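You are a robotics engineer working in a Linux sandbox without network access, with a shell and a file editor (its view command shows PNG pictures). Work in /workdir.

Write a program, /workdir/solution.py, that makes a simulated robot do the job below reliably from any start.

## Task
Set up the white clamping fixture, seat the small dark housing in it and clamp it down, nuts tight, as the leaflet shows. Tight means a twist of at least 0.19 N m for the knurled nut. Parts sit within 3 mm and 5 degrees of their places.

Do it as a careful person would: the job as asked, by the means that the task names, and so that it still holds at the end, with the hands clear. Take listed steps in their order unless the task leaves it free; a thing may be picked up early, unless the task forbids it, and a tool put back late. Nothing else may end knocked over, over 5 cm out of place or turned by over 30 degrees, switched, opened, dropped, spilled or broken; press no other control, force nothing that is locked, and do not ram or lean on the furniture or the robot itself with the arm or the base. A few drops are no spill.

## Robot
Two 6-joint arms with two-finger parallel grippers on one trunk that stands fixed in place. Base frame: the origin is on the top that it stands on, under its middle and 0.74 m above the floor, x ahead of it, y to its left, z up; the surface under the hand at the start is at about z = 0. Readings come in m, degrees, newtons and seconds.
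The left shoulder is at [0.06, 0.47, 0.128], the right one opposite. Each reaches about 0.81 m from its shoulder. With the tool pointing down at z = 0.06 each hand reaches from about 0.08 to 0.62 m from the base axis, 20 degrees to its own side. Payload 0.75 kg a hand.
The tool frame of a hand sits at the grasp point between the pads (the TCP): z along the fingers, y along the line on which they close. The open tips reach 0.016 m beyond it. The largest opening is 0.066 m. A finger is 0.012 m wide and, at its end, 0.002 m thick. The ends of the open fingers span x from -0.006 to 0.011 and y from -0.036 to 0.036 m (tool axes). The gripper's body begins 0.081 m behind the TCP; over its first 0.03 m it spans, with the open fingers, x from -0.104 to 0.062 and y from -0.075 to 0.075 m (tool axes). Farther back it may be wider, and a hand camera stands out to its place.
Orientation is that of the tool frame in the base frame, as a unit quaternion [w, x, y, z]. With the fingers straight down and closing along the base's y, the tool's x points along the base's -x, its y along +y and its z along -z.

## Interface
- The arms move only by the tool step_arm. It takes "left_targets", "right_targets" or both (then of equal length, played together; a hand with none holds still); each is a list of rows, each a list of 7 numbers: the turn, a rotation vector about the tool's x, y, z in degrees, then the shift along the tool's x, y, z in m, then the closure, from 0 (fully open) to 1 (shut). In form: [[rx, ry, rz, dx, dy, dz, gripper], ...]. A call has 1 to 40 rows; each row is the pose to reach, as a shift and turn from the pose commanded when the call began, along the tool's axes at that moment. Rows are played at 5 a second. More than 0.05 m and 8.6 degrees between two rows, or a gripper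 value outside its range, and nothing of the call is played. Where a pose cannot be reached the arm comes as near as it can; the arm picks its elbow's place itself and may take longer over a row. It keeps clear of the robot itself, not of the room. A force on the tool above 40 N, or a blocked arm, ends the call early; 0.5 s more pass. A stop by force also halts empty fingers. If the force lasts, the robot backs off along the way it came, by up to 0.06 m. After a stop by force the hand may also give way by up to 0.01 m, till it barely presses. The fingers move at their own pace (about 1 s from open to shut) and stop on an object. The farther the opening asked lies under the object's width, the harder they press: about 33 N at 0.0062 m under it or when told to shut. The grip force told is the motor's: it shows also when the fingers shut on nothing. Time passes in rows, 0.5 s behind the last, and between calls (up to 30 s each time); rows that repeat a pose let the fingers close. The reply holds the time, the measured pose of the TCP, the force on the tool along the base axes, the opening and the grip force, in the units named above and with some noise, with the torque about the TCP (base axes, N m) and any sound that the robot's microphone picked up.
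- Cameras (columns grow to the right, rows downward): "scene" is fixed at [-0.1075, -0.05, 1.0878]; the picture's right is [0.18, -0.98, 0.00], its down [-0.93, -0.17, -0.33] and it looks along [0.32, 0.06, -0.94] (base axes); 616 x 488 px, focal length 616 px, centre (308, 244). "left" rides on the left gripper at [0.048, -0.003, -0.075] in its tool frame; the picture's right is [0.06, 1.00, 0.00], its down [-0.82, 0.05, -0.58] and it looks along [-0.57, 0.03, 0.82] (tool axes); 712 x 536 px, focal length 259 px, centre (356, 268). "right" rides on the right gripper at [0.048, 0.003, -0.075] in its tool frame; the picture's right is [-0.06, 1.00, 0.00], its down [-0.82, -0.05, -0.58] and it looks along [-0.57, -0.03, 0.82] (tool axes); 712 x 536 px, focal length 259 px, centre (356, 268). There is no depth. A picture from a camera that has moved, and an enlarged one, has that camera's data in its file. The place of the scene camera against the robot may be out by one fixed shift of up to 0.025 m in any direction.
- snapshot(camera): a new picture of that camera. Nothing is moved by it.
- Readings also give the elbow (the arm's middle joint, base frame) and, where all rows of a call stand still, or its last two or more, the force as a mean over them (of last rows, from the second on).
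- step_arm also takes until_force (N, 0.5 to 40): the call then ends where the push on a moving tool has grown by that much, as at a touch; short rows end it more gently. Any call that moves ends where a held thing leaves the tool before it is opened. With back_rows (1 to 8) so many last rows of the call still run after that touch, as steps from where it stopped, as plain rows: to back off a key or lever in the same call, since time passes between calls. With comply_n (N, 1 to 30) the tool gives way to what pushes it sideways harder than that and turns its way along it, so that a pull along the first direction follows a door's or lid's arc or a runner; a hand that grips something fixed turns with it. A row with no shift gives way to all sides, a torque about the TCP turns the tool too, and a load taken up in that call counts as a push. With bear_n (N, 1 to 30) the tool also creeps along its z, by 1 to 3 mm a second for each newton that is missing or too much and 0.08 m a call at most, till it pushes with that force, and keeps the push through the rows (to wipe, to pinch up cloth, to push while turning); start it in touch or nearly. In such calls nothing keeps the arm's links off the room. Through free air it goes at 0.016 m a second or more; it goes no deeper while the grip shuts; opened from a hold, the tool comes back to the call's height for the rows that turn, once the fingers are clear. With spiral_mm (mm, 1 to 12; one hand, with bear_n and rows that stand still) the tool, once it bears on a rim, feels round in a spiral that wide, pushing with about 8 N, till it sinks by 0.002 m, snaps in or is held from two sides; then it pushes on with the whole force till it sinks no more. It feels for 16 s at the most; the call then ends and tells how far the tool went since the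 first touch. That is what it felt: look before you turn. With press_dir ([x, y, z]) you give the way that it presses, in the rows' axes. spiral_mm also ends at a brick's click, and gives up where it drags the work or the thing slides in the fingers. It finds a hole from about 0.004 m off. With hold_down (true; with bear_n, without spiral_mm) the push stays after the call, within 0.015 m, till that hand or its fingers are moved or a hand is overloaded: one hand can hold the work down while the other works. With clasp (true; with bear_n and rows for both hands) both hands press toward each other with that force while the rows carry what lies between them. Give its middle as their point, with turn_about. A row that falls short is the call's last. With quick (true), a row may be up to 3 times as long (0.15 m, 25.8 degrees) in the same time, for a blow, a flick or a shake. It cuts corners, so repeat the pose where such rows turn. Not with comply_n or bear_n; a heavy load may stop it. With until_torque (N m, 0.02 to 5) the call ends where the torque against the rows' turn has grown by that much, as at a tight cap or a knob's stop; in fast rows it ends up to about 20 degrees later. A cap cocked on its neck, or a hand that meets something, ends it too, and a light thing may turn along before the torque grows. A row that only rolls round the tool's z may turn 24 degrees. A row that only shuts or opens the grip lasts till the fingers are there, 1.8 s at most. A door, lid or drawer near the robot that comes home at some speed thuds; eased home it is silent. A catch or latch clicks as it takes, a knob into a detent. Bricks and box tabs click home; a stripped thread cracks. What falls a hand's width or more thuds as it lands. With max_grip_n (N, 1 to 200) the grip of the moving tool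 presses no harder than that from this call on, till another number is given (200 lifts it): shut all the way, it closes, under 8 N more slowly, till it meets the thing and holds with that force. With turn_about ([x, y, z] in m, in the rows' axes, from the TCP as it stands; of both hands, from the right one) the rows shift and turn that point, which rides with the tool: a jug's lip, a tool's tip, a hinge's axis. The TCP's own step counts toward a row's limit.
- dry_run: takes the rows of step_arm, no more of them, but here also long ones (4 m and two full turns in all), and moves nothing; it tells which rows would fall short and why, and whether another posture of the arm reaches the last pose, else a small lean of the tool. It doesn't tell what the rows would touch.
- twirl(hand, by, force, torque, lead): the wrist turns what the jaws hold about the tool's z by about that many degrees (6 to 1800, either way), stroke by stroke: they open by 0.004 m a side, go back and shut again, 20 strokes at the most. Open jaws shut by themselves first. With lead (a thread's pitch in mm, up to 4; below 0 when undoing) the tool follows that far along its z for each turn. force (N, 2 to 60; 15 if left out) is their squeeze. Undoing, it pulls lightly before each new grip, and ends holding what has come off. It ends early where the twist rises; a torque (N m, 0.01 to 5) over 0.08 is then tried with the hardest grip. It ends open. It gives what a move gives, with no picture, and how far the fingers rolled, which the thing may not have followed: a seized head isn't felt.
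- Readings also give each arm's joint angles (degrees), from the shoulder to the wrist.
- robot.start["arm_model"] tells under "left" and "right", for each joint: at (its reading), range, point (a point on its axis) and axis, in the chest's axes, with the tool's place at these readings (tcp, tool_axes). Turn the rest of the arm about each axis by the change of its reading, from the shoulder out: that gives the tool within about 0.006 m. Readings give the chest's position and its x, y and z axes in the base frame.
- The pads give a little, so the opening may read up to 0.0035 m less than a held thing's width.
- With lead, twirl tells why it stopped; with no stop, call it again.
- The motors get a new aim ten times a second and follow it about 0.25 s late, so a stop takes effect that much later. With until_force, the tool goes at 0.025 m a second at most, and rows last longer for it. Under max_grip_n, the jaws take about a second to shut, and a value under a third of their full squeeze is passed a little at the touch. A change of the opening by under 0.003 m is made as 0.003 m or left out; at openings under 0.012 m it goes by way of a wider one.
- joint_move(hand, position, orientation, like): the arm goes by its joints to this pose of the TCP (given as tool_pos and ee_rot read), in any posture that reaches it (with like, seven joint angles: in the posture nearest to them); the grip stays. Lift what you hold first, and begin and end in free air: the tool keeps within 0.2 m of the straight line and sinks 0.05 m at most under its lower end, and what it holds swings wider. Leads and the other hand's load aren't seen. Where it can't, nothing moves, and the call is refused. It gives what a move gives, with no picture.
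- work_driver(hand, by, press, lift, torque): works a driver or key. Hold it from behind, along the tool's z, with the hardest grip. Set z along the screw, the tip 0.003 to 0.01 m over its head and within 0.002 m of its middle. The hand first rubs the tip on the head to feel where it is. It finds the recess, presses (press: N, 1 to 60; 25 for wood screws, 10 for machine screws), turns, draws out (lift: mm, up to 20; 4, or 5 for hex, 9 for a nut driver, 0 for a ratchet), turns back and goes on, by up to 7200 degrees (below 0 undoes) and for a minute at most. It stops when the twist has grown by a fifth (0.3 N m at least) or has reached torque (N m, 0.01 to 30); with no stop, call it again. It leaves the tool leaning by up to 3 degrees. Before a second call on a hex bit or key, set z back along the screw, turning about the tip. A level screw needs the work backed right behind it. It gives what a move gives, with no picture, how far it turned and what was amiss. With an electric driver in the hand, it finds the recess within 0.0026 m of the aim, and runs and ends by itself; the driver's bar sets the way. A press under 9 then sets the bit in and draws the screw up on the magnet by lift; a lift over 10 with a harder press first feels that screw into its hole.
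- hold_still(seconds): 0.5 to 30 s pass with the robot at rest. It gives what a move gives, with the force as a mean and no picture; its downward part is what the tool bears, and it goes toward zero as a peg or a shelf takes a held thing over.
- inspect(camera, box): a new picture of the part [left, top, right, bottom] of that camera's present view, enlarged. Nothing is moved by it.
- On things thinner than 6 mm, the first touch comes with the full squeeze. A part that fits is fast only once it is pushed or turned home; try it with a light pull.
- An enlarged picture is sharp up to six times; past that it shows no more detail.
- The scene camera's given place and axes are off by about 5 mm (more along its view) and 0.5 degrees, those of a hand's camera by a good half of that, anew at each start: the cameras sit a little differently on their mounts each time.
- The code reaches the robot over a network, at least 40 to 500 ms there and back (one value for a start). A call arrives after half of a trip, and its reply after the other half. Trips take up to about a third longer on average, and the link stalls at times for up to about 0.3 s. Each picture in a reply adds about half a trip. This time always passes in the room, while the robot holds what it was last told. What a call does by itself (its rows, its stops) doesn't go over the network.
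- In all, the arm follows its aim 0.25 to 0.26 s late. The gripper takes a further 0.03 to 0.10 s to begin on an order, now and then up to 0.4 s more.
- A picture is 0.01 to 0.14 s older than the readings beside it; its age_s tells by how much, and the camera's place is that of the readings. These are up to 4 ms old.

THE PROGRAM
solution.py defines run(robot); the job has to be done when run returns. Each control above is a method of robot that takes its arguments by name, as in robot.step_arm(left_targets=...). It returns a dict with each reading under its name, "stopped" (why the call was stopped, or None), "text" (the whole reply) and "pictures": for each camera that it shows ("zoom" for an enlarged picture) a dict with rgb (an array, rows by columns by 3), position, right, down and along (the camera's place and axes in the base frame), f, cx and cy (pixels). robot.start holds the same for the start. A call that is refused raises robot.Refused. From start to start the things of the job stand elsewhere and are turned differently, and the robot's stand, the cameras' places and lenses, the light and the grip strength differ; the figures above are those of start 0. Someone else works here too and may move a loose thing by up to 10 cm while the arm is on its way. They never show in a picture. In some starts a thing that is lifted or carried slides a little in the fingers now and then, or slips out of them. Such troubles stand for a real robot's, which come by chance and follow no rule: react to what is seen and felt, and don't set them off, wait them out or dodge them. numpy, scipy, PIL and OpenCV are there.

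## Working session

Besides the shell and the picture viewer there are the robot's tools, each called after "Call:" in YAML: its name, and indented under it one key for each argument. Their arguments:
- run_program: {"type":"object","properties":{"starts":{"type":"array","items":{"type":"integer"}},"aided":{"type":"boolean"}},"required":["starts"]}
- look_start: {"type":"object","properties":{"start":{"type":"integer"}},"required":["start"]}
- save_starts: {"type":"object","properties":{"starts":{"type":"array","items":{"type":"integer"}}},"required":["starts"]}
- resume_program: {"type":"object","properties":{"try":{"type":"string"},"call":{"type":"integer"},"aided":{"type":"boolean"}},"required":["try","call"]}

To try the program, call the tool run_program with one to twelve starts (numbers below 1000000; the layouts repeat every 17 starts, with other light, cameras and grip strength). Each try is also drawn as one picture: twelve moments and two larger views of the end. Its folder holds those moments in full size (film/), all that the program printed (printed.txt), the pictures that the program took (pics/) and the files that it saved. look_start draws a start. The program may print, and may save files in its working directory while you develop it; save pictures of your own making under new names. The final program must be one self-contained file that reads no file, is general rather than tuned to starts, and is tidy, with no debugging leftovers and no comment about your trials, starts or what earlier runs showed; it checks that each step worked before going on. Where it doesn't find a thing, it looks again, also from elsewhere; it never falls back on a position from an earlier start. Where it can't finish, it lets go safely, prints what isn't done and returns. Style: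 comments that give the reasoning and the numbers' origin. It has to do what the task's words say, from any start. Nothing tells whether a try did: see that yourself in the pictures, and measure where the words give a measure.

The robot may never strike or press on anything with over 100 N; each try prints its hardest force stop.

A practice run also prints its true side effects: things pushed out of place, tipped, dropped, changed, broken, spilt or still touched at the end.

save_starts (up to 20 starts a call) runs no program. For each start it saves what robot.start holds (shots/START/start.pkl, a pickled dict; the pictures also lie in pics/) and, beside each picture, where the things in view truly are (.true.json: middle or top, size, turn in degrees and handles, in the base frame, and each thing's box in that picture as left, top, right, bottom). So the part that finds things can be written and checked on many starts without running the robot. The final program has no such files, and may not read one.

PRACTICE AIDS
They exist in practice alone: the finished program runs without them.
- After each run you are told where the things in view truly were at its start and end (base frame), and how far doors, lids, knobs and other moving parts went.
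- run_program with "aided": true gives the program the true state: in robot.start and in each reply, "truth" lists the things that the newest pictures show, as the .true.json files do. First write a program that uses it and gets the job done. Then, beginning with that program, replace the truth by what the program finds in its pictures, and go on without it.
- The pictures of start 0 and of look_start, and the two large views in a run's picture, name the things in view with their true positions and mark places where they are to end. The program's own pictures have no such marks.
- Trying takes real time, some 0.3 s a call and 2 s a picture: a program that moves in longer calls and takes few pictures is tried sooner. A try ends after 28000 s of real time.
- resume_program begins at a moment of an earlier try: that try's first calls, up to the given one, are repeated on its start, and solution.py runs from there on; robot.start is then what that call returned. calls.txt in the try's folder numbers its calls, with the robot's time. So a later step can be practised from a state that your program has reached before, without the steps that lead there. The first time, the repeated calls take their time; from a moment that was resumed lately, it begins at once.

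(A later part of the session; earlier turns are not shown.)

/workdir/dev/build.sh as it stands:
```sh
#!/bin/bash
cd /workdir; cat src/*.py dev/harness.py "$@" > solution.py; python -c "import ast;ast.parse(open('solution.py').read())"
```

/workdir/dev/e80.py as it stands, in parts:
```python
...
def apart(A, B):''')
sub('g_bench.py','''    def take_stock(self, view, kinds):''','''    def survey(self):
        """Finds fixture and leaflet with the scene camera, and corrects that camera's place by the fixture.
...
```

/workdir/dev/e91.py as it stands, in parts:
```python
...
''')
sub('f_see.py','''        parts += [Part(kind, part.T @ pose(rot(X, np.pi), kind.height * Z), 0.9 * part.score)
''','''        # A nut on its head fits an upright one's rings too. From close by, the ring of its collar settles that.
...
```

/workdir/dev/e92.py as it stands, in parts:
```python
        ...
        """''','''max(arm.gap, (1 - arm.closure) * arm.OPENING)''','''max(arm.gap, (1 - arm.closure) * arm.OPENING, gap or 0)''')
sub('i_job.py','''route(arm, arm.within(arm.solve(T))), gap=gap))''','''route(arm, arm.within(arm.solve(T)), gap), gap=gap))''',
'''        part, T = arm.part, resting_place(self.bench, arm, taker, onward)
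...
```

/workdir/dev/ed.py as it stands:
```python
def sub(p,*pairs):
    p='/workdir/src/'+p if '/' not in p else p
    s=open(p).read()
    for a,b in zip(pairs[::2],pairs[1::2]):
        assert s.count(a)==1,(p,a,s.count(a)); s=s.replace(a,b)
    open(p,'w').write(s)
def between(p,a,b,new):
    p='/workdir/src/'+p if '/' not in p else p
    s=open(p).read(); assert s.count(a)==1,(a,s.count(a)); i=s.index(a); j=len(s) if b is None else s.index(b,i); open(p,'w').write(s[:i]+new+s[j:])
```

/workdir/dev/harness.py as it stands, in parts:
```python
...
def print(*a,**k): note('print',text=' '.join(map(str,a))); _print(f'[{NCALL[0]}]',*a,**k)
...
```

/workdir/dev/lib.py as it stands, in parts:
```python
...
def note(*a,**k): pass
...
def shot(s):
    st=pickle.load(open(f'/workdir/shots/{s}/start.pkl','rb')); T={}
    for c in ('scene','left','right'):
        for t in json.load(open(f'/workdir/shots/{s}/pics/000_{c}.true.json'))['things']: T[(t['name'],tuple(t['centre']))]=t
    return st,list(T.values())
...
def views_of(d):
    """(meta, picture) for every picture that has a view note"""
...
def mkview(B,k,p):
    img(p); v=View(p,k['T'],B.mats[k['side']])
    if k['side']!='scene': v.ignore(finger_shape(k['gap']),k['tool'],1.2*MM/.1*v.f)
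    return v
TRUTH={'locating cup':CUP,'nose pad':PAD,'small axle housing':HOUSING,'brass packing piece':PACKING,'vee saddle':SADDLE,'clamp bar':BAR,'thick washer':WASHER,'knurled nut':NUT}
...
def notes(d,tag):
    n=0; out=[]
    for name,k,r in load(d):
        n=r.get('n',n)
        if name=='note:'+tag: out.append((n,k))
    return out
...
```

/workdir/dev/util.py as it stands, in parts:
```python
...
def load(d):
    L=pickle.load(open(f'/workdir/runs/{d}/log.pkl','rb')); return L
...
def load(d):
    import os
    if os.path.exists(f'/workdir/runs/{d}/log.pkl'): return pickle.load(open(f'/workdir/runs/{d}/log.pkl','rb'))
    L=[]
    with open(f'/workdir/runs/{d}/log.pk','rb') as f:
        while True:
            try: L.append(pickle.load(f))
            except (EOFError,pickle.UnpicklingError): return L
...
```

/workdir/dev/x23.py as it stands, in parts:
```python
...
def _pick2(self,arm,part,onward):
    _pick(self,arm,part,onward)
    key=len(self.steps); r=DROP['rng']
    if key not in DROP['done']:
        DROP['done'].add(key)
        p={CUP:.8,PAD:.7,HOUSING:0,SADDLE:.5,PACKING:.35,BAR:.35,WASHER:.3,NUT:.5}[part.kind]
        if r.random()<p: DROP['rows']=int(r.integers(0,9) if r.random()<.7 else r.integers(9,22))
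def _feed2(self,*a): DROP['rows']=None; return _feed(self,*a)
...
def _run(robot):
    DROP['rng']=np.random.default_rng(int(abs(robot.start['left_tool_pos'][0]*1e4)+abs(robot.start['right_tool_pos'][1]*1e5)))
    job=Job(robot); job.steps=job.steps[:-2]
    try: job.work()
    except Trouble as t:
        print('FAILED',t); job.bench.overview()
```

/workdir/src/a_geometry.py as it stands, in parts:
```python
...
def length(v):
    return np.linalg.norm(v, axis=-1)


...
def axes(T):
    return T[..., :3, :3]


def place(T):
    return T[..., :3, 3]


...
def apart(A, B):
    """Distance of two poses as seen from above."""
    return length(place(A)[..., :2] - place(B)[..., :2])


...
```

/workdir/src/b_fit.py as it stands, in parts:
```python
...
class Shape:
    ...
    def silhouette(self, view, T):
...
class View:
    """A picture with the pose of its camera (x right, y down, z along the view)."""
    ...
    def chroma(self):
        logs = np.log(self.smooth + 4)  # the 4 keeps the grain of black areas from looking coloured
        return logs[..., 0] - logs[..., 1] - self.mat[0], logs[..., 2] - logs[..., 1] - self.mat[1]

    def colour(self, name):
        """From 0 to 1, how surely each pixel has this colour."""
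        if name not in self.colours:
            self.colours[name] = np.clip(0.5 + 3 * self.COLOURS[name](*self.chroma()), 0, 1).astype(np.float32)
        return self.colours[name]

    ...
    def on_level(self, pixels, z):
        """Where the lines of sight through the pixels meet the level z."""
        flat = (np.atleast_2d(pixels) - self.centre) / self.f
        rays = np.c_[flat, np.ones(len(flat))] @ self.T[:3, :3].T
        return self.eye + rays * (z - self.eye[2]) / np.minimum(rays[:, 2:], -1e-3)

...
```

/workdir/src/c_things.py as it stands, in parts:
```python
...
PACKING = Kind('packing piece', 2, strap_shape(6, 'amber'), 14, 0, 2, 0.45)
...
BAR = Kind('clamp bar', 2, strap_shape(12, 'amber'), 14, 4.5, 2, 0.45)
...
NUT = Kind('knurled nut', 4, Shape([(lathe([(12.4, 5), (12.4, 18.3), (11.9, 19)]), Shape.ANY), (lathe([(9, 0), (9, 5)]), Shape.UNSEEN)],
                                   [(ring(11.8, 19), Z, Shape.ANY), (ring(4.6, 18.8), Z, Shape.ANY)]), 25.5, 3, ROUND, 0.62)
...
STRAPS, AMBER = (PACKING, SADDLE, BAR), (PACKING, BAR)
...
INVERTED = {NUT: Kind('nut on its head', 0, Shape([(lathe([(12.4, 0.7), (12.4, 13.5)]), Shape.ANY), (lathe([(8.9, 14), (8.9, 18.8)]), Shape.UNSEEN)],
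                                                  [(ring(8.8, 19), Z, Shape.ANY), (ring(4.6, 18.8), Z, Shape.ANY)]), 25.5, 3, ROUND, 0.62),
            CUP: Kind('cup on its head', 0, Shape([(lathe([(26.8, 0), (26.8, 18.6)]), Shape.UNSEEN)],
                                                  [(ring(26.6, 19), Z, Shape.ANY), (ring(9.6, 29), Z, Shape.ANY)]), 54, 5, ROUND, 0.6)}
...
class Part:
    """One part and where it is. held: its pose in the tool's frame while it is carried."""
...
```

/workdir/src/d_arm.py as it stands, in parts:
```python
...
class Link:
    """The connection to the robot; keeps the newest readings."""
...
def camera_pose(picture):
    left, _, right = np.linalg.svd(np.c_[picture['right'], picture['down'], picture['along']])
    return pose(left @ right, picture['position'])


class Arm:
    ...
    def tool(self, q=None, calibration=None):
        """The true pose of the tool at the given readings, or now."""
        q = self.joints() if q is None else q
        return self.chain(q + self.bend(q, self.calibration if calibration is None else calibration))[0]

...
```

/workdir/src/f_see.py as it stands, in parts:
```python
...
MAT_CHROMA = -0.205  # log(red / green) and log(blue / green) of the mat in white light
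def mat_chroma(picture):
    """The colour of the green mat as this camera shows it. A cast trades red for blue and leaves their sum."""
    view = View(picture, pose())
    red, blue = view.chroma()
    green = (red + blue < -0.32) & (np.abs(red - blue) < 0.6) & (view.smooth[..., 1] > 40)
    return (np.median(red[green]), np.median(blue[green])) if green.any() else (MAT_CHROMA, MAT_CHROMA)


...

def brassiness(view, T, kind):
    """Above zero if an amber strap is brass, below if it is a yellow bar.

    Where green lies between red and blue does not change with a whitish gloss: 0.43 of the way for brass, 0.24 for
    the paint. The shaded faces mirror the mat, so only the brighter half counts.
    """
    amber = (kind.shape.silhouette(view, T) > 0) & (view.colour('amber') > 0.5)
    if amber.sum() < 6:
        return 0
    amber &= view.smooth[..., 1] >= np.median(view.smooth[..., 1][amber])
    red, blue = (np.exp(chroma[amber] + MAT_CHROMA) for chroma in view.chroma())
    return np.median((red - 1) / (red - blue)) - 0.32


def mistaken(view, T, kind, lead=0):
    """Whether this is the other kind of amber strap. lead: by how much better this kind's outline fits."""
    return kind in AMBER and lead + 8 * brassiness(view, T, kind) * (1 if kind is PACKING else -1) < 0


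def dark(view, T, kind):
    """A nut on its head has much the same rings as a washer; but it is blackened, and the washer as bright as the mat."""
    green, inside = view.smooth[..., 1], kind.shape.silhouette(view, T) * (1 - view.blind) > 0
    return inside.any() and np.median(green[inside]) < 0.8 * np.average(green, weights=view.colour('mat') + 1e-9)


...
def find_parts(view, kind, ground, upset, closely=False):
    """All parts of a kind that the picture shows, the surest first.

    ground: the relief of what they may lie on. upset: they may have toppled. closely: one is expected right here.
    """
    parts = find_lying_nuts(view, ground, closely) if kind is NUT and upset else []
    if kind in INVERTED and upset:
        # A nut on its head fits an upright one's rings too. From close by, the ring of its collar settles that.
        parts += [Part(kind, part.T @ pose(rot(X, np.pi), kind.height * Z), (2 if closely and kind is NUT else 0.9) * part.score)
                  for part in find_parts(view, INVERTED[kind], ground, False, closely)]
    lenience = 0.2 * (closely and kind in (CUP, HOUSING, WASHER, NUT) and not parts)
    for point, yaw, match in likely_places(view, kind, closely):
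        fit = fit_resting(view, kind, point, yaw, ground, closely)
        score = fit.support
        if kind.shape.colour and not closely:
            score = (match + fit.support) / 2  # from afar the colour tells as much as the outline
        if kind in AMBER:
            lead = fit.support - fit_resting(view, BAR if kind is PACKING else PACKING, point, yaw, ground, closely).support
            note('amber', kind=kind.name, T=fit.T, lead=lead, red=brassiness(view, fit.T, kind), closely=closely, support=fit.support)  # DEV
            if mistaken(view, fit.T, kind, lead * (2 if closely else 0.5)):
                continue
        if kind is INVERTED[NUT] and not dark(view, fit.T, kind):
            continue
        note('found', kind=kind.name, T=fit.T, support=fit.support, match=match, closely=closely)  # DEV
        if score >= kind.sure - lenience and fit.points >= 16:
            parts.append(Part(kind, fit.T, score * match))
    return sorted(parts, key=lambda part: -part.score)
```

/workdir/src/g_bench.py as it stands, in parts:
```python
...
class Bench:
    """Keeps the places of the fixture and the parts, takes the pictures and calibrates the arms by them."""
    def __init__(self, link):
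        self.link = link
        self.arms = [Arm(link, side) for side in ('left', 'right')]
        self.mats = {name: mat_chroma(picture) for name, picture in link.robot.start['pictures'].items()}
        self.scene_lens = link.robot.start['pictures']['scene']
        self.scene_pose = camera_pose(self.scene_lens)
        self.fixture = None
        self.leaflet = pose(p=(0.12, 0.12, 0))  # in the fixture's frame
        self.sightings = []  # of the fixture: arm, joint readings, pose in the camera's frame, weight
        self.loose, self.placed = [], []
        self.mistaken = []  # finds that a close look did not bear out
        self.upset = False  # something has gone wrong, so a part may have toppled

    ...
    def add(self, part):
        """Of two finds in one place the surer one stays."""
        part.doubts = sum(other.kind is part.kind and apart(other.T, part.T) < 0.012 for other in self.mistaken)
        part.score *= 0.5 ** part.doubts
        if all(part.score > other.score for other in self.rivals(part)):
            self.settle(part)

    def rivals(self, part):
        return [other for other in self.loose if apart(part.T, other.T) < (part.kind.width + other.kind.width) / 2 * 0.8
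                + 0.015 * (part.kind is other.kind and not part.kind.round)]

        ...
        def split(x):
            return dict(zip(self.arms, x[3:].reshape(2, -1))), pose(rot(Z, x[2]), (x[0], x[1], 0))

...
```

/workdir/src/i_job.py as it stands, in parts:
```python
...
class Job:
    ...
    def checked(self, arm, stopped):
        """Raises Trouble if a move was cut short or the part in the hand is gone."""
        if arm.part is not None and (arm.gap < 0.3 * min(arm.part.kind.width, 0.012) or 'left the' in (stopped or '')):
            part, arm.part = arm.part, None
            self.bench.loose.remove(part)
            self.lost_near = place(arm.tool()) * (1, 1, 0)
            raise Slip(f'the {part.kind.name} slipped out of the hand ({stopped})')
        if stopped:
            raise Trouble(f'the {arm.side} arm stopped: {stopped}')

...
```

View /workdir/tmp/a.png

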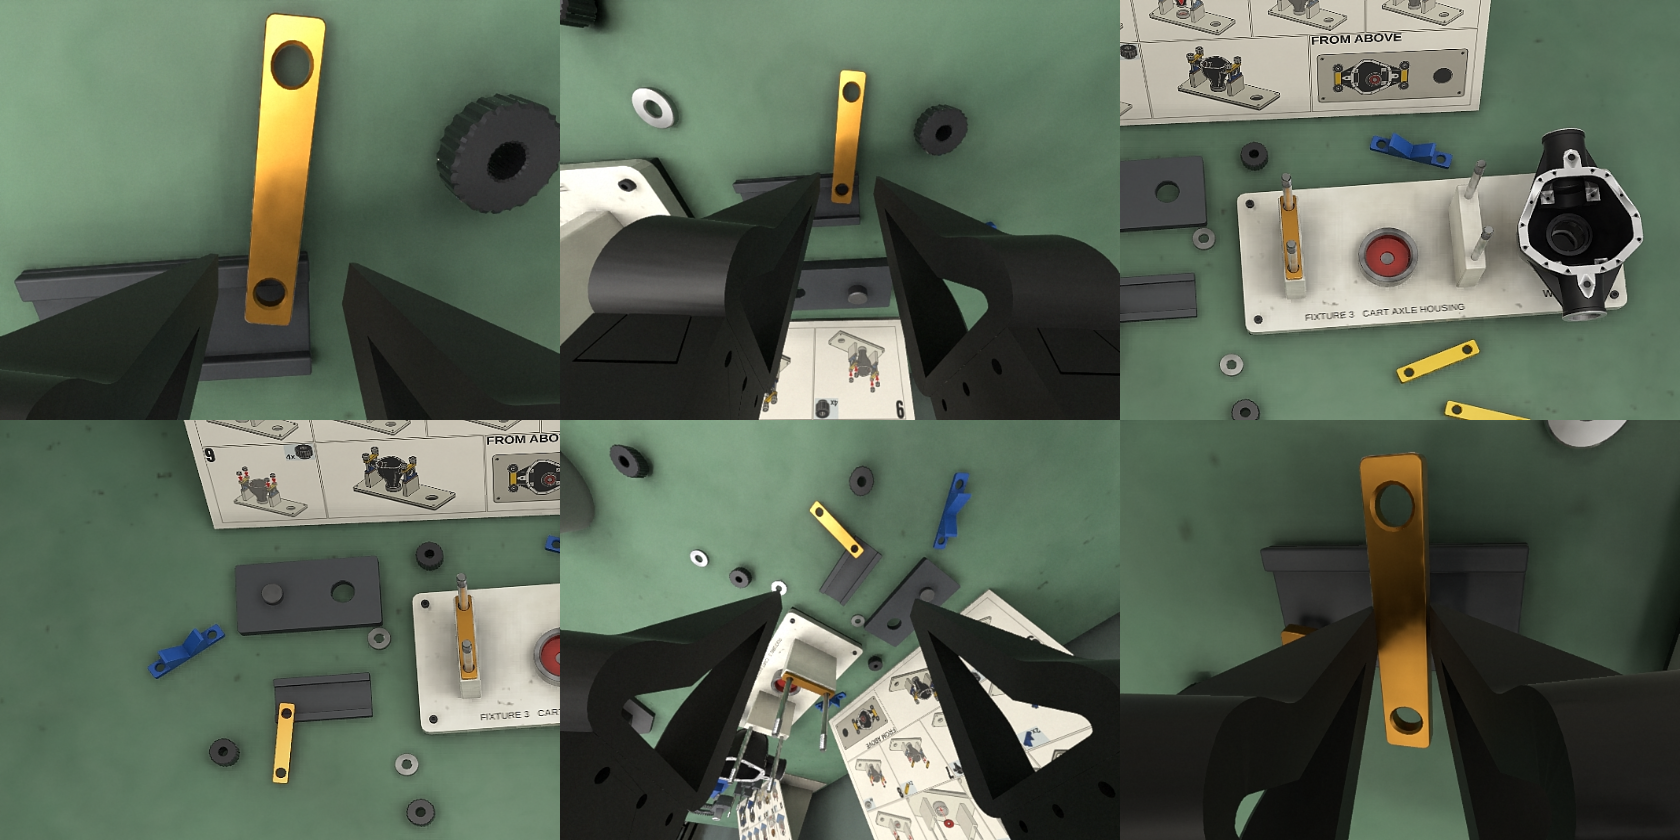

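```bash
cd /workdir/dev; sed -n 110,135p ../src/b_fit.py; cat > t86.py <<'EOF'
from lib import *
from PIL import Image
def pic(d,n):
    p=json.load(open(f'/workdir/runs/{d}/pics/{n}.json')); p['rgb']=np.array(Image.open(f'/workdir/runs/{d}/pics/{n}.png').convert('RGB')); return p
d='036_start72'
for n,cam in (('198_zoom','left'),('199_left','left'),('213_left','left'),('210_zoom','scene'),('209_zoom','scene'),('053_zoom','scene'),('158_zoom','right')):
    p=pic(d,n); v=View(p,camera_pose(p),mat_chroma(pic(d,'000_'+cam)))
    am=(v.colour('amber')>.5).astype(np.uint8); k,lab,st,c=cv2.connectedComponentsWithStats(am)
    red,blue=(np.exp(ch+MAT_CHROMA) for ch in v.chroma()); w=(red-1)/(red-blue)
    for i in range(1,k):
        if st[i,4]<250: continue
        m=lab==i; rgb=v.smooth[m]; top=rgb[:,1]>=np.median(rgb[:,1]); ok=rgb[:,0]<245
        print(n,c[i].round(),st[i,4],'rgb',np.median(rgb,0).round(),'bright',np.median(rgb[top],0).round(),'R90',np.percentile(rgb[:,0],[25,75,95]).round(),'w',np.median(w[m][top]).round(2),'unclipped',ok.mean().round(2),np.median(w[m][ok]).round(2))
EOF
python t86.py
```

```text
    def chroma(self):
        logs = np.log(self.smooth + 4)  # the 4 keeps the grain of black areas from looking coloured
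        return logs[..., 0] - logs[..., 1] - self.mat[0], logs[..., 2] - logs[..., 1] - self.mat[1]

    def colour(self, name):
        """From 0 to 1, how surely each pixel has this colour."""
        if name not in self.colours:
            self.colours[name] = np.clip(0.5 + 3 * self.COLOURS[name](*self.chroma()), 0, 1).astype(np.float32)
        return self.colours[name]

    def project(self, points):
        local = (np.atleast_2d(points) - self.eye) @ self.T[:3, :3]
        return self.centre + self.f * local[:, :2] / np.maximum(local[:, 2:], 1e-3), local[:, 2]

    def pixels_for(self, sizes, point):
        """How many pixels these sizes (mm) take up at a point; at least two."""
        return np.maximum(2, np.rint(np.array(sizes) * MM * self.f / max(self.project(point)[1][0], 0.03))).astype(int)

    def window(self, point, width):
        """The box to enlarge so that this width round a point is seen; the pictures stay sharp up to six times."""
        (middle,), (depth,) = self.project(point)
        half = np.array(self.size) / 2 * np.clip(width * self.f / max(depth, 0.03) / self.size[1], 1 / 6, 1)
        middle = np.clip(middle, half, self.size - half)
        return [*(middle - half), *(middle + half)]

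    def on_level(self, pixels, z):
198_zoom [359. 213.] 23936 rgb [201. 143.  59.] bright [254. 217.  90.] R90 [136. 254. 255.] w 0.24 unclipped 0.58 0.44
199_left [365. 171.] 4756 rgb [173. 127.  55.] bright [254. 196.  83.] R90 [121. 254. 255.] w 0.33 unclipped 0.66 0.44
213_left [353. 141.] 1406 rgb [253. 218. 110.] bright [254. 241. 133.] R90 [182. 255. 255.] w 0.13 unclipped 0.41 0.27
213_left [314. 337.] 681 rgb [141.  99.  43.] bright [152. 106.  46.] R90 [ 93. 152. 164.] w 0.45 unclipped 1.0 0.45
210_zoom [512. 250.] 1178 rgb [162. 116.  48.] bright [168. 118.  50.] R90 [147. 168. 189.] w 0.43 unclipped 1.0 0.43
210_zoom [311. 375.] 1546 rgb [238. 193.  99.] bright [240. 201. 105.] R90 [178. 240. 241.] w 0.31 unclipped 1.0 0.32
209_zoom [188. 273.] 1168 rgb [162. 116.  47.] bright [169. 119.  49.] R90 [147. 169. 187.] w 0.43 unclipped 1.0 0.43
209_zoom [349. 419.] 1800 rgb [229. 196.  72.] bright [230. 197.  73.] R90 [153. 230. 232.] w 0.23 unclipped 1.0 0.23
209_zoom [392. 479.] 1158 rgb [232. 203.  86.] bright [234. 205.  88.] R90 [193. 234. 237.] w 0.22 unclipped 1.0 0.22
053_zoom [422. 288.] 1507 rgb [160. 112.  45.] bright [171. 120.  46.] R90 [137. 171. 182.] w 0.43 unclipped 1.0 0.43
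053_zoom [369. 351.] 1538 rgb [238. 193.  99.] bright [240. 200. 105.] R90 [177. 240. 241.] w 0.31 unclipped 1.0 0.32
158_zoom [355. 223.] 23717 rgb [85. 58. 22.] bright [169. 117.  44.] R90 [ 55. 169. 205.] w 0.43 unclipped 1.0 0.43
158_zoom [222. 272.] 682 rgb [56. 38. 18.] bright [129.  88.  33.] R90 [ 34. 129. 134.] w 0.44 unclipped 1.0 0.43/workdir/dev/t86.py:9: RuntimeWarning: divide by zero encountered in divide
  red,blue=(np.exp(ch+MAT_CHROMA) for ch in v.chroma()); w=(red-1)/(red-blue)
```

```bash
cd /workdir/dev; cat > t87.py <<'EOF'
from lib import *
import os, warnings; warnings.simplefilter('ignore')
from multiprocessing import Pool
def stats(v,T,kind):
    sil=(kind.shape.silhouette(v,T)>0)&(v.colour('amber')>.5)
    if sil.sum()<6: return None
    red,blue=(np.exp(ch[sil]+MAT_CHROMA) for ch in v.chroma()); w=(red-1)/(red-blue); R,G=v.smooth[sil][:,0],v.smooth[sil][:,1]
    top=G>=np.median(G); out=[np.median(w[top])]
    for lim in (248,236):
        ok=R<lim
        out+=[ok.mean(),np.median(w[ok&(G>=np.median(G[ok]))]) if ok.sum()>5 else np.nan]
    out+=[np.percentile(w,60),np.percentile(w,75),np.percentile(w[top],75),np.median(R[top]),v.smooth[...,0].max(),sil.sum()]
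    return out
def one(d):
    L,st,V=views_of(d); B=Bench(Link(types.SimpleNamespace(start=st))); Vn={p['n']:(k,p) for k,p in V}
    tr=[t for t in shot(int(d.split('start')[1])%17)[1] if TRUTH.get(t['name']) in AMBER]; out=[]; seen=set(); cache={}
    for n,k in notes(d,'amber'):
        if n not in Vn or k['support']<.45: continue
        truth=[t for t in (Vn[n][1].get('truth') or tr) if TRUTH.get(t['name']) in AMBER and length((np.array(t['centre'])-place(k['T']))[:2])<.012]
        if not truth: continue
        kind=TRUTH[truth[0]['name']]
        if kind.name!=k['kind']: continue
        if n not in cache: cache={n:mkview(B,*Vn[n])}
        s=stats(cache[n],k['T'],kind)
        if s: out.append((d,n,kind is PACKING,k['closely'],Vn[n][0]['side']=='scene',k['lead'],*s))
    return out
ds=[d for d in sorted(os.listdir('/workdir/runs')) if d[:3] in sys.argv[1:] and os.path.exists(f'/workdir/runs/{d}/log.pk')]
with Pool(2) as p: R=sum(p.map(one,ds),[])
pickle.dump(R,open('/workdir/tmp/amb.pk','wb'))
EOF
time python t87.py 029 030 031 033 034 035; python - <<'EOF'
import pickle,numpy as np
np.set_printoptions(suppress=True,linewidth=170,precision=2)
R=pickle.load(open('/workdir/tmp/amb.pk','rb'))
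names='lead old ok248 w248 ok236 w236 p60 p75 top75 Rmed Rmax px'.split()
for cl,sc in ((True,False),(False,True),(False,False)):
    print('closely',cl,'scene',sc)
    A=[np.array([r[5:] for r in R if r[2]==b and r[3]==cl and r[4]==sc],float) for b in (True,False)]
    print('  n',[len(a) for a in A])
    for i,nm in enumerate(names): print('  %6s'%nm,*[np.nanpercentile(a[:,i],[0,3,10,50,90,97,100]) for a in A])
EOF
```

```text
closely True scene False
  n [66, 55]
    lead [-0.17 -0.11 -0.06  0.01  0.09  0.16  0.6 ] [-0.07 -0.06 -0.04  0.03  0.17  0.25  0.36]
     old [0.18 0.39 0.4  0.43 0.44 0.45 0.45] [0.19 0.23 0.25 0.26 0.27 0.28 0.3 ]
   ok248 [0.69 0.79 0.85 1.   1.   1.   1.  ] [0.39 0.79 1.   1.   1.   1.   1.  ]
    w248 [0.38 0.39 0.41 0.43 0.44 0.45 0.45] [0.21 0.23 0.25 0.26 0.27 0.28 0.3 ]
   ok236 [0.62 0.69 0.76 1.   1.   1.   1.  ] [0.22 0.37 0.88 1.   1.   1.   1.  ]
    w236 [0.38 0.4  0.41 0.43 0.44 0.45 0.45] [0.21 0.23 0.24 0.26 0.27 0.28 0.3 ]
     p60 [0.27 0.39 0.42 0.44 0.45 0.45 0.46] [0.2  0.24 0.24 0.26 0.27 0.28 0.3 ]
     p75 [0.39 0.4  0.42 0.44 0.45 0.45 0.47] [0.21 0.24 0.25 0.26 0.28 0.29 0.31]
   top75 [0.41 0.42 0.42 0.44 0.45 0.46 0.46] [0.19 0.24 0.25 0.27 0.28 0.29 0.31]
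    Rmed [ 64.3   70.19  90.38 164.02 233.82 241.11 253.67] [112.17 126.74 153.99 195.14 228.95 245.99 254.86]
    Rmax [125.24 144.3  198.44 240.79 255.   255.   255.  ] [127.31 156.86 195.37 230.59 254.76 255.   255.  ]
      px [10287.   11618.35 15653.   20729.5  23726.   25329.8  25692.  ] [13517.   17505.44 20989.4  22502.   23956.4  24889.52 27178.  ]
closely False scene True
  n [271, 175]
    lead [-0.44 -0.21 -0.04  0.1   0.33  0.36  0.58] [-0.31 -0.28 -0.23  0.05  0.3   0.32  0.49]
     old [0.04 0.21 0.38 0.43 0.44 0.45 0.46] [-0.06 -0.04  0.19  0.23  0.25  0.26  0.27]
   ok248 [0.33 0.46 0.89 1.   1.   1.   1.  ] [0.27 0.34 0.4  1.   1.   1.   1.  ]
    w248 [0.09 0.26 0.4  0.43 0.44 0.45 0.46] [-0.03 -0.02  0.16  0.23  0.25  0.26  0.27]
   ok236 [0.29 0.37 0.62 1.   1.   1.   1.  ] [0.21 0.28 0.33 0.56 1.   1.   1.  ]
    w236 [0.1  0.25 0.39 0.43 0.44 0.45 0.46] [-0.02 -0.01  0.16  0.23  0.25  0.26  0.27]
     p60 [0.11 0.26 0.39 0.43 0.44 0.45 0.46] [-0.03 -0.02  0.19  0.23  0.25  0.26  0.27]
     p75 [0.14 0.29 0.4  0.43 0.45 0.45 0.46] [-0.01  0.03  0.2   0.24  0.25  0.26  0.28]
   top75 [0.08 0.24 0.4  0.43 0.45 0.45 0.46] [-0.05 -0.03  0.19  0.23  0.25  0.26  0.27]
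    Rmed [ 87.55  89.16 100.33 149.42 242.45 253.25 254.53] [200.58 212.25 220.14 240.34 254.35 254.54 254.63]
    Rmax [185.62 209.48 226.47 252.32 255.   255.   255.  ] [205.31 226.66 239.74 254.39 255.   255.   255.  ]
      px [ 302.   743.4  919.  1354.  1536.  1602.3 1886. ] [ 741.   1110.52 1333.4  1633.   1881.8  2116.36 2397.  ]
closely False scene False
  n [18, 5]
    lead [-0.43 -0.39 -0.21 -0.04  0.14  0.29  0.43] [-0.25 -0.24 -0.21 -0.13  0.15  0.21  0.24]
     old [0.28 0.31 0.37 0.43 0.44 0.44 0.44] [0.19 0.19 0.21 0.25 0.26 0.26 0.26]
   ok248 [0.75 0.77 0.8  1.   1.   1.   1.  ] [0.47 0.53 0.68 1.   1.   1.   1.  ]
    w248 [0.4  0.41 0.41 0.43 0.44 0.44 0.44] [0.2  0.2  0.21 0.25 0.26 0.26 0.26]
   ok236 [0.37 0.53 0.7  1.   1.   1.   1.  ] [0.39 0.42 0.49 0.93 1.   1.   1.  ]
    w236 [0.38 0.4  0.42 0.43 0.44 0.44 0.44] [0.2  0.2  0.21 0.25 0.26 0.26 0.26]
     p60 [0.4  0.41 0.41 0.44 0.44 0.45 0.45] [0.19 0.2  0.21 0.25 0.25 0.26 0.26]
     p75 [0.41 0.41 0.42 0.44 0.45 0.45 0.45] [0.2  0.21 0.22 0.25 0.26 0.26 0.26]
   top75 [0.4  0.4  0.41 0.44 0.45 0.45 0.45] [0.19 0.2  0.21 0.25 0.26 0.26 0.26]
    Rmed [108.35 119.67 138.4  195.02 244.96 246.99 247.33] [194.56 194.62 194.75 231.25 247.72 252.65 254.76]
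    Rmax [244.48 244.48 247.51 254.99 255.   255.   255.  ] [229.51 231.62 236.53 251.75 254.99 255.   255.  ]
      px [ 379.    452.44  547.5   840.   1864.3  2646.34 3241.  ] [ 777.    779.52  785.4  1546.   3861.8  4891.64 5333.  ]
real	0m17.747s
user	0m26.207s
sys	0m3.975s
```

```bash
cd /workdir/dev; sed -i 's/np.percentile(w,60),np.percentile(w,75),np.percentile(w\[top\],75)/np.percentile(w,80),np.percentile(w,85),np.percentile(w,90)/' t87.py; python t87.py 029 030 031 033 034 035; python - <<'EOF'
import pickle,numpy as np
np.set_printoptions(suppress=True,linewidth=170,precision=2)
R=pickle.load(open('/workdir/tmp/amb.pk','rb'))
names='lead old ok248 w248 ok236 w236 p80 p85 p90 Rmed Rmax px'.split()
for cl,sc in ((True,False),(False,True),(False,False)):
    print('closely',cl,'scene',sc)
    A=[np.array([r[5:] for r in R if r[2]==b and r[3]==cl and r[4]==sc],float) for b in (True,False)]
    for i,nm in enumerate(names):
        if nm[0]=='p' and nm!='px': print('  %6s'%nm,*[np.nanpercentile(a[:,i],[0,1,3,10,50,90,97,100]) for a in A])
EOF
cat > t86.py <<'EOF'
from lib import *
from PIL import Image
import warnings; warnings.simplefilter('ignore')
def pic(d,n):
    p=json.load(open(f'/workdir/runs/{d}/pics/{n}.json')); p['rgb']=np.array(Image.open(f'/workdir/runs/{d}/pics/{n}.png').convert('RGB')); return p
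d='036_start72'
for f in sorted(glob.glob(f'/workdir/runs/{d}/pics/*.png')):
    n=f.split('/')[-1][:-4]
    if not 198<=int(n[:3])<=262: continue
    p=pic(d,n); cam='scene' if p['position'][2]>.8 else 'left' if 'zoom' in n else n[4:]
    v=View(p,camera_pose(p),mat_chroma(pic(d,'000_'+cam)))
    am=(v.colour('amber')>.5).astype(np.uint8); k,lab,st,c=cv2.connectedComponentsWithStats(am)
    red,blue=(np.exp(ch+MAT_CHROMA) for ch in v.chroma()); w=(red-1)/(red-blue)
    for i in range(1,k):
        if st[i,4]<100 or length(v.on_level(c[i][None],.008)[0,:2]-(.302,.142))>.045: continue
        print(n,st[i,4],np.percentile(w[lab==i],[50,80,85,90]).round(2))
EOF
python t86.py
```

```text
closely True scene False
     p80 [0.39 0.4  0.41 0.43 0.45 0.45 0.46 0.47] [0.22 0.23 0.24 0.25 0.26 0.28 0.29 0.31]
     p85 [0.41 0.41 0.42 0.43 0.45 0.46 0.46 0.47] [0.24 0.24 0.24 0.26 0.27 0.28 0.29 0.31]
     p90 [0.42 0.42 0.43 0.44 0.45 0.46 0.46 0.48] [0.25 0.25 0.25 0.26 0.27 0.28 0.3  0.32]
closely False scene True
     p80 [0.15 0.17 0.3  0.4  0.44 0.45 0.45 0.46] [0.01 0.02 0.07 0.2  0.24 0.25 0.26 0.28]
     p85 [0.16 0.2  0.31 0.41 0.44 0.45 0.46 0.47] [0.03 0.04 0.1  0.2  0.24 0.25 0.26 0.28]
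     p90 [0.2  0.23 0.34 0.41 0.44 0.46 0.46 0.47] [0.04 0.07 0.12 0.21 0.25 0.26 0.27 0.28]
closely False scene False
     p80 [0.41 0.41 0.41 0.43 0.44 0.45 0.46 0.46] [0.21 0.21 0.21 0.22 0.25 0.26 0.26 0.26]
     p85 [0.41 0.41 0.42 0.43 0.45 0.46 0.46 0.47] [0.22 0.22 0.22 0.23 0.25 0.26 0.26 0.27]
     p90 [0.41 0.41 0.42 0.43 0.45 0.47 0.47 0.47] [0.24 0.24 0.24 0.24 0.26 0.26 0.27 0.27]
198_zoom 23936 [0.42 0.45 0.45 0.45]
199_left 4756 [0.42 0.45 0.45 0.45]
205_zoom 1275 [0.31 0.35 0.35 0.36]
207_zoom 880 [0.3  0.32 0.32 0.33]
210_zoom 1546 [0.32 0.36 0.36 0.38]
211_zoom 1516 [0.32 0.35 0.36 0.38]
213_left 1406 [0.23 0.29 0.31 0.34]
215_left 1488 [0.37 0.42 0.43 0.44]
217_left 549 [0.09 0.3  0.35 0.4 ]
220_left 701 [0.43 0.45 0.45 0.46]
223_right 1958 [0.43 0.44 0.44 0.44]
227_left 516 [0.41 0.43 0.44 0.45]
229_left 1771 [0.43 0.44 0.44 0.44]
232_right 438 [0.42 0.44 0.44 0.45]
234_right 946 [0.43 0.44 0.44 0.45]
```

```bash
cd /workdir/dev; cat > e93.py <<'EOF'
from ed import *
between('f_see.py','def brassiness(','def dark(','''def mistaken(view, T, kind):
    """Whether this is the other kind of amber strap: brass for a yellow bar, or paint for a packing piece.

    Where green lies between red and blue does not change with a whitish gloss: 0.45 of the way for brass, 0.26 for
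    the paint. Glare and the mirrored mat both make brass look yellower, so it is the reddest tenth that counts.
    """
    amber = (kind.shape.silhouette(view, T) > 0) & (view.colour('amber') > 0.5)
    if kind not in AMBER or amber.sum() < 6:
        return False
    red, blue = (np.exp(chroma[amber] + MAT_CHROMA) for chroma in view.chroma())
    return (np.percentile((red - 1) / (red - blue), 90) > 0.34) == (kind is BAR)


''')
between('f_see.py','''        if kind in AMBER:
            lead''','''        note('found', kind=kind.name, T=fit.T, support=fit.support, match=match''','''        if mistaken(view, fit.T, kind) or kind is INVERTED[NUT] and not dark(view, fit.T, kind):
            continue
''')
sub('f_see.py','''            parts.append(Part(kind, fit.T, score * match))
''','''            # Brass that glares all over passes for paint, so any picture that shows brass there has to weigh more.
            parts.append(Part(kind, fit.T, score * match * (0.4 if kind is BAR else 1)))
''')
EOF
python e93.py; tail -22 ../src/f_see.py; cd ..; ls runs/036_start73/pics | grep png | sed -n 24,100p | tr '\n' ' '
```

```text
    """All parts of a kind that the picture shows, the surest first.

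    ground: the relief of what they may lie on. upset: they may have toppled. closely: one is expected right here.
    """
    parts = find_lying_nuts(view, ground, closely) if kind is NUT and upset else []
    if kind in INVERTED and upset:
        # A nut on its head fits an upright one's rings too. From close by, the ring of its collar settles that.
        parts += [Part(kind, part.T @ pose(rot(X, np.pi), kind.height * Z), (2 if closely and kind is NUT else 0.9) * part.score)
                  for part in find_parts(view, INVERTED[kind], ground, False, closely)]
    lenience = 0.2 * (closely and kind in (CUP, HOUSING, WASHER, NUT) and not parts)
    for point, yaw, match in likely_places(view, kind, closely):
        fit = fit_resting(view, kind, point, yaw, ground, closely)
        score = fit.support
        if kind.shape.colour and not closely:
            score = (match + fit.support) / 2  # from afar the colour tells as much as the outline
        if mistaken(view, fit.T, kind) or kind is INVERTED[NUT] and not dark(view, fit.T, kind):
            continue
        note('found', kind=kind.name, T=fit.T, support=fit.support, match=match, closely=closely)  # DEV
        if score >= kind.sure - lenience and fit.points >= 16:
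            # Brass that glares all over passes for paint, so any picture that shows brass there has to weigh more.
            parts.append(Part(kind, fit.T, score * match * (0.4 if kind is BAR else 1)))
    return sorted(parts, key=lambda part: -part.score)
050_zoom.png 052_zoom.png 053_zoom.png 057_zoom.png 065_zoom.png 068_zoom.png 077_zoom.png 084_zoom.png 086_zoom.png 087_right.png 094_zoom.png 100_right.png 101_zoom.png 105_zoom.png 114_zoom.png 116_zoom.png 125_zoom.png 133_zoom.png 140_zoom.png 141_zoom.png 142_zoom.png 143_zoom.png 144_zoom.png 145_zoom.png 146_zoom.png 147_zoom.png 150_zoom.png 152_zoom.png 154_zoom.png 167_zoom.png 168_zoom.png 169_zoom.png 170_zoom.png 171_zoom.png 172_zoom.png 173_zoom.png 174_zoom.png 177_zoom.png 179_zoom.png 190_zoom.png 191_zoom.png 192_zoom.png 193_zoom.png 194_zoom.png 195_zoom.png 196_zoom.png 197_zoom.png 199_zoom.png 202_zoom.png 204_zoom.png 215_zoom.png 216_zoom.png 217_zoom.png 218_zoom.png 219_zoom.png 220_zoom.png 221_zoom.png 222_zoom.png 224_zoom.png 226_zoom.png 229_zoom.png 237_zoom.png 239_zoom.png 247_zoom.png 258_zoom.png 260_zoom.png 261_right.png 267_right.png 268_zoom.png 271_zoom.png 279_zoom.png 281_zoom.png 289_zoom.png 297_zoom.png 300_zoom.png 301_right.png 306_zoom.png 
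```

```bash
cd /workdir/dev; cat > e94.py <<'EOF'
from ed import *
sub('f_see.py','''            # Brass that glares all over passes for paint, so any picture that shows brass there has to weigh more.
            parts.append(Part(kind, fit.T, score * match * (0.4 if kind is BAR else 1)))
''','''            parts.append(Part(kind, fit.T, score * match))
''')
sub('g_bench.py','''        """Of two finds in one place the surer one stays."""
''','''        """Of two finds in one place the surer one stays. Brass that glares all over passes for paint, but never paint for brass."""
''','''        if all(part.score > other.score for other in self.rivals(part)):
''','''        if all(part.kind is PACKING if {part.kind, other.kind} == set(AMBER) else part.score > other.score for other in self.rivals(part)):
''')
EOF
python e94.py; cd ..; python - <<'EOF'
import cv2,numpy as np
d='runs/036_start73/pics/'
ns='125 133 144 150 152 154 177 179 202 204 229 237'.split()
ims=[]
for n in ns:
    i=cv2.resize(cv2.imread(d+n+'_zoom.png'),(440,330)); cv2.putText(i,n,(5,20),0,.7,(0,255,255),2); ims.append(i)
cv2.imwrite('tmp/a.png',np.vstack([np.hstack(ims[k:k+4]) for k in (0,4,8)]))
EOF
```

```text
(no output)
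```

View /workdir/tmp/a.png

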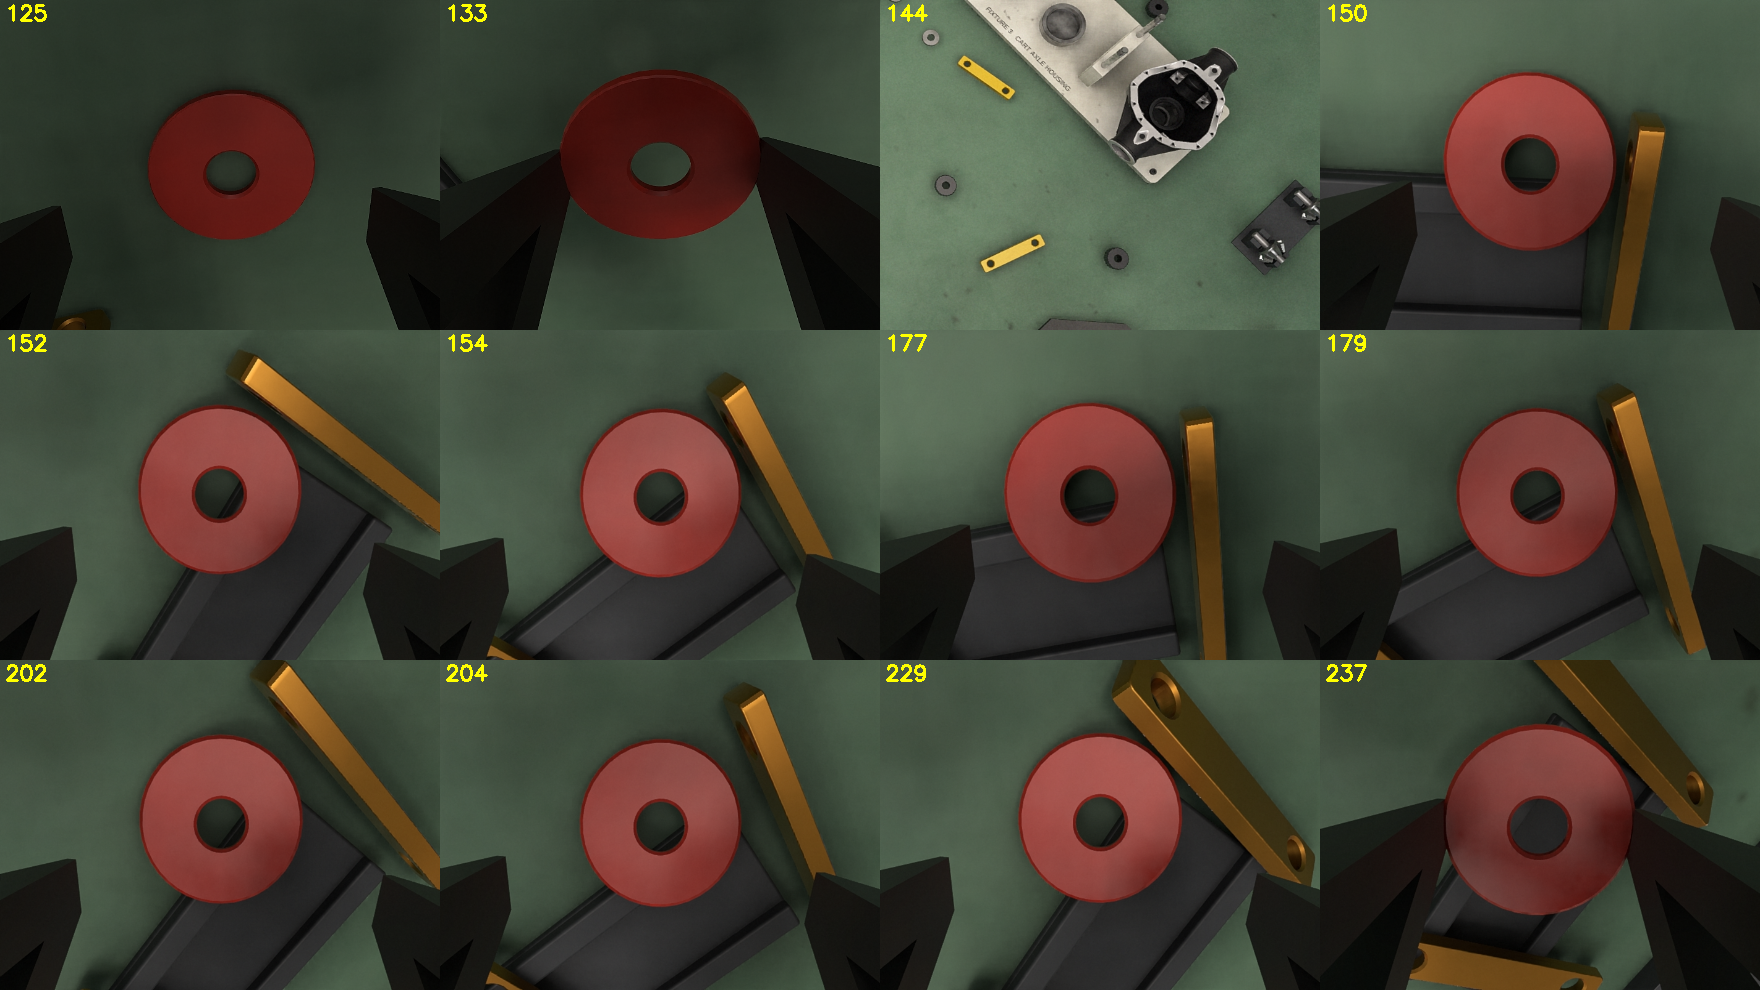

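```bash
cd /workdir/dev; cat > e95.py <<'EOF'
from ed import *
sub('g_bench.py','''        self.upset = False''','''        self.slipped = []  # parts that have left the hand, where they were last seen
        self.upset = False''','''        part.doubts = sum(other.kind is part.kind and apart(other.T, part.T) < 0.012 for other in self.mistaken)
        part.score *= 0.5 ** part.doubts
''','''        mistaken, slipped = ([other for other in earlier if other.kind is part.kind and apart(other.T, part.T) < 0.012]
                             for earlier in (self.mistaken, self.slipped))
        part.doubts, part.failed_grips = len(mistaken), [other.failed_grips[-1] for other in slipped]
        part.score *= 0.5 ** part.doubts
''')
sub('i_job.py','''            self.bench.loose.remove(part)
            self.lost_near = place(arm.tool()) * (1, 1, 0)
''','''            part.failed_grips.append(axes(arm.tool()))
            self.bench.loose.remove(part)
            self.bench.slipped.append(part)
            self.lost_near = place(arm.tool()) * (1, 1, 0)
''')
EOF
python e95.py; cd ..; sed -e 's/p={CUP.*/p=part.kind is HOUSING/' -e 's/job.steps=job.steps\[:-2\]/job.steps=job.steps[:9]/' -e 's/int(r.integers(0,9) if r.random()<.7 else r.integers(9,22))/int(r.integers(0,24))/' -e 's/tries=4/tries=3/' dev/x23.py > dev/x25.py; dev/build.sh dev/x25.py; cd dev; python - <<'EOF'
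from lib import *
for d in ('033_start51','033_start55','033_start58'):
    on=False; out=[]
    for name,k,r in load(d):
        if name=='note:grip' and k['kind']=='housing': on=True
        if name=='note:seated' and k['kind']=='housing': on=False
        if on and name=='step_arm':
            s=[x for x in k if x.endswith('targets')][0]; out.append((len(k[s]),round(r[s[:-8]+'_tool_pos'][2]*1e3)))
    print(d,out)
EOF
```

```text
033_start51 [(7, 139), (6, 164), (27, 224), (12, 164), (3, 164), (8, 154), (3, 149)]
033_start55 [(7, 138), (6, 161), (27, 221), (12, 164), (3, 164), (3, 164), (3, 163), (8, 153), (3, 147)]
033_start58 [(7, 134), (6, 155), (27, 218), (12, 160), (3, 159), (3, 159), (3, 159), (7, 154), (3, 150), (3, 145)]
```

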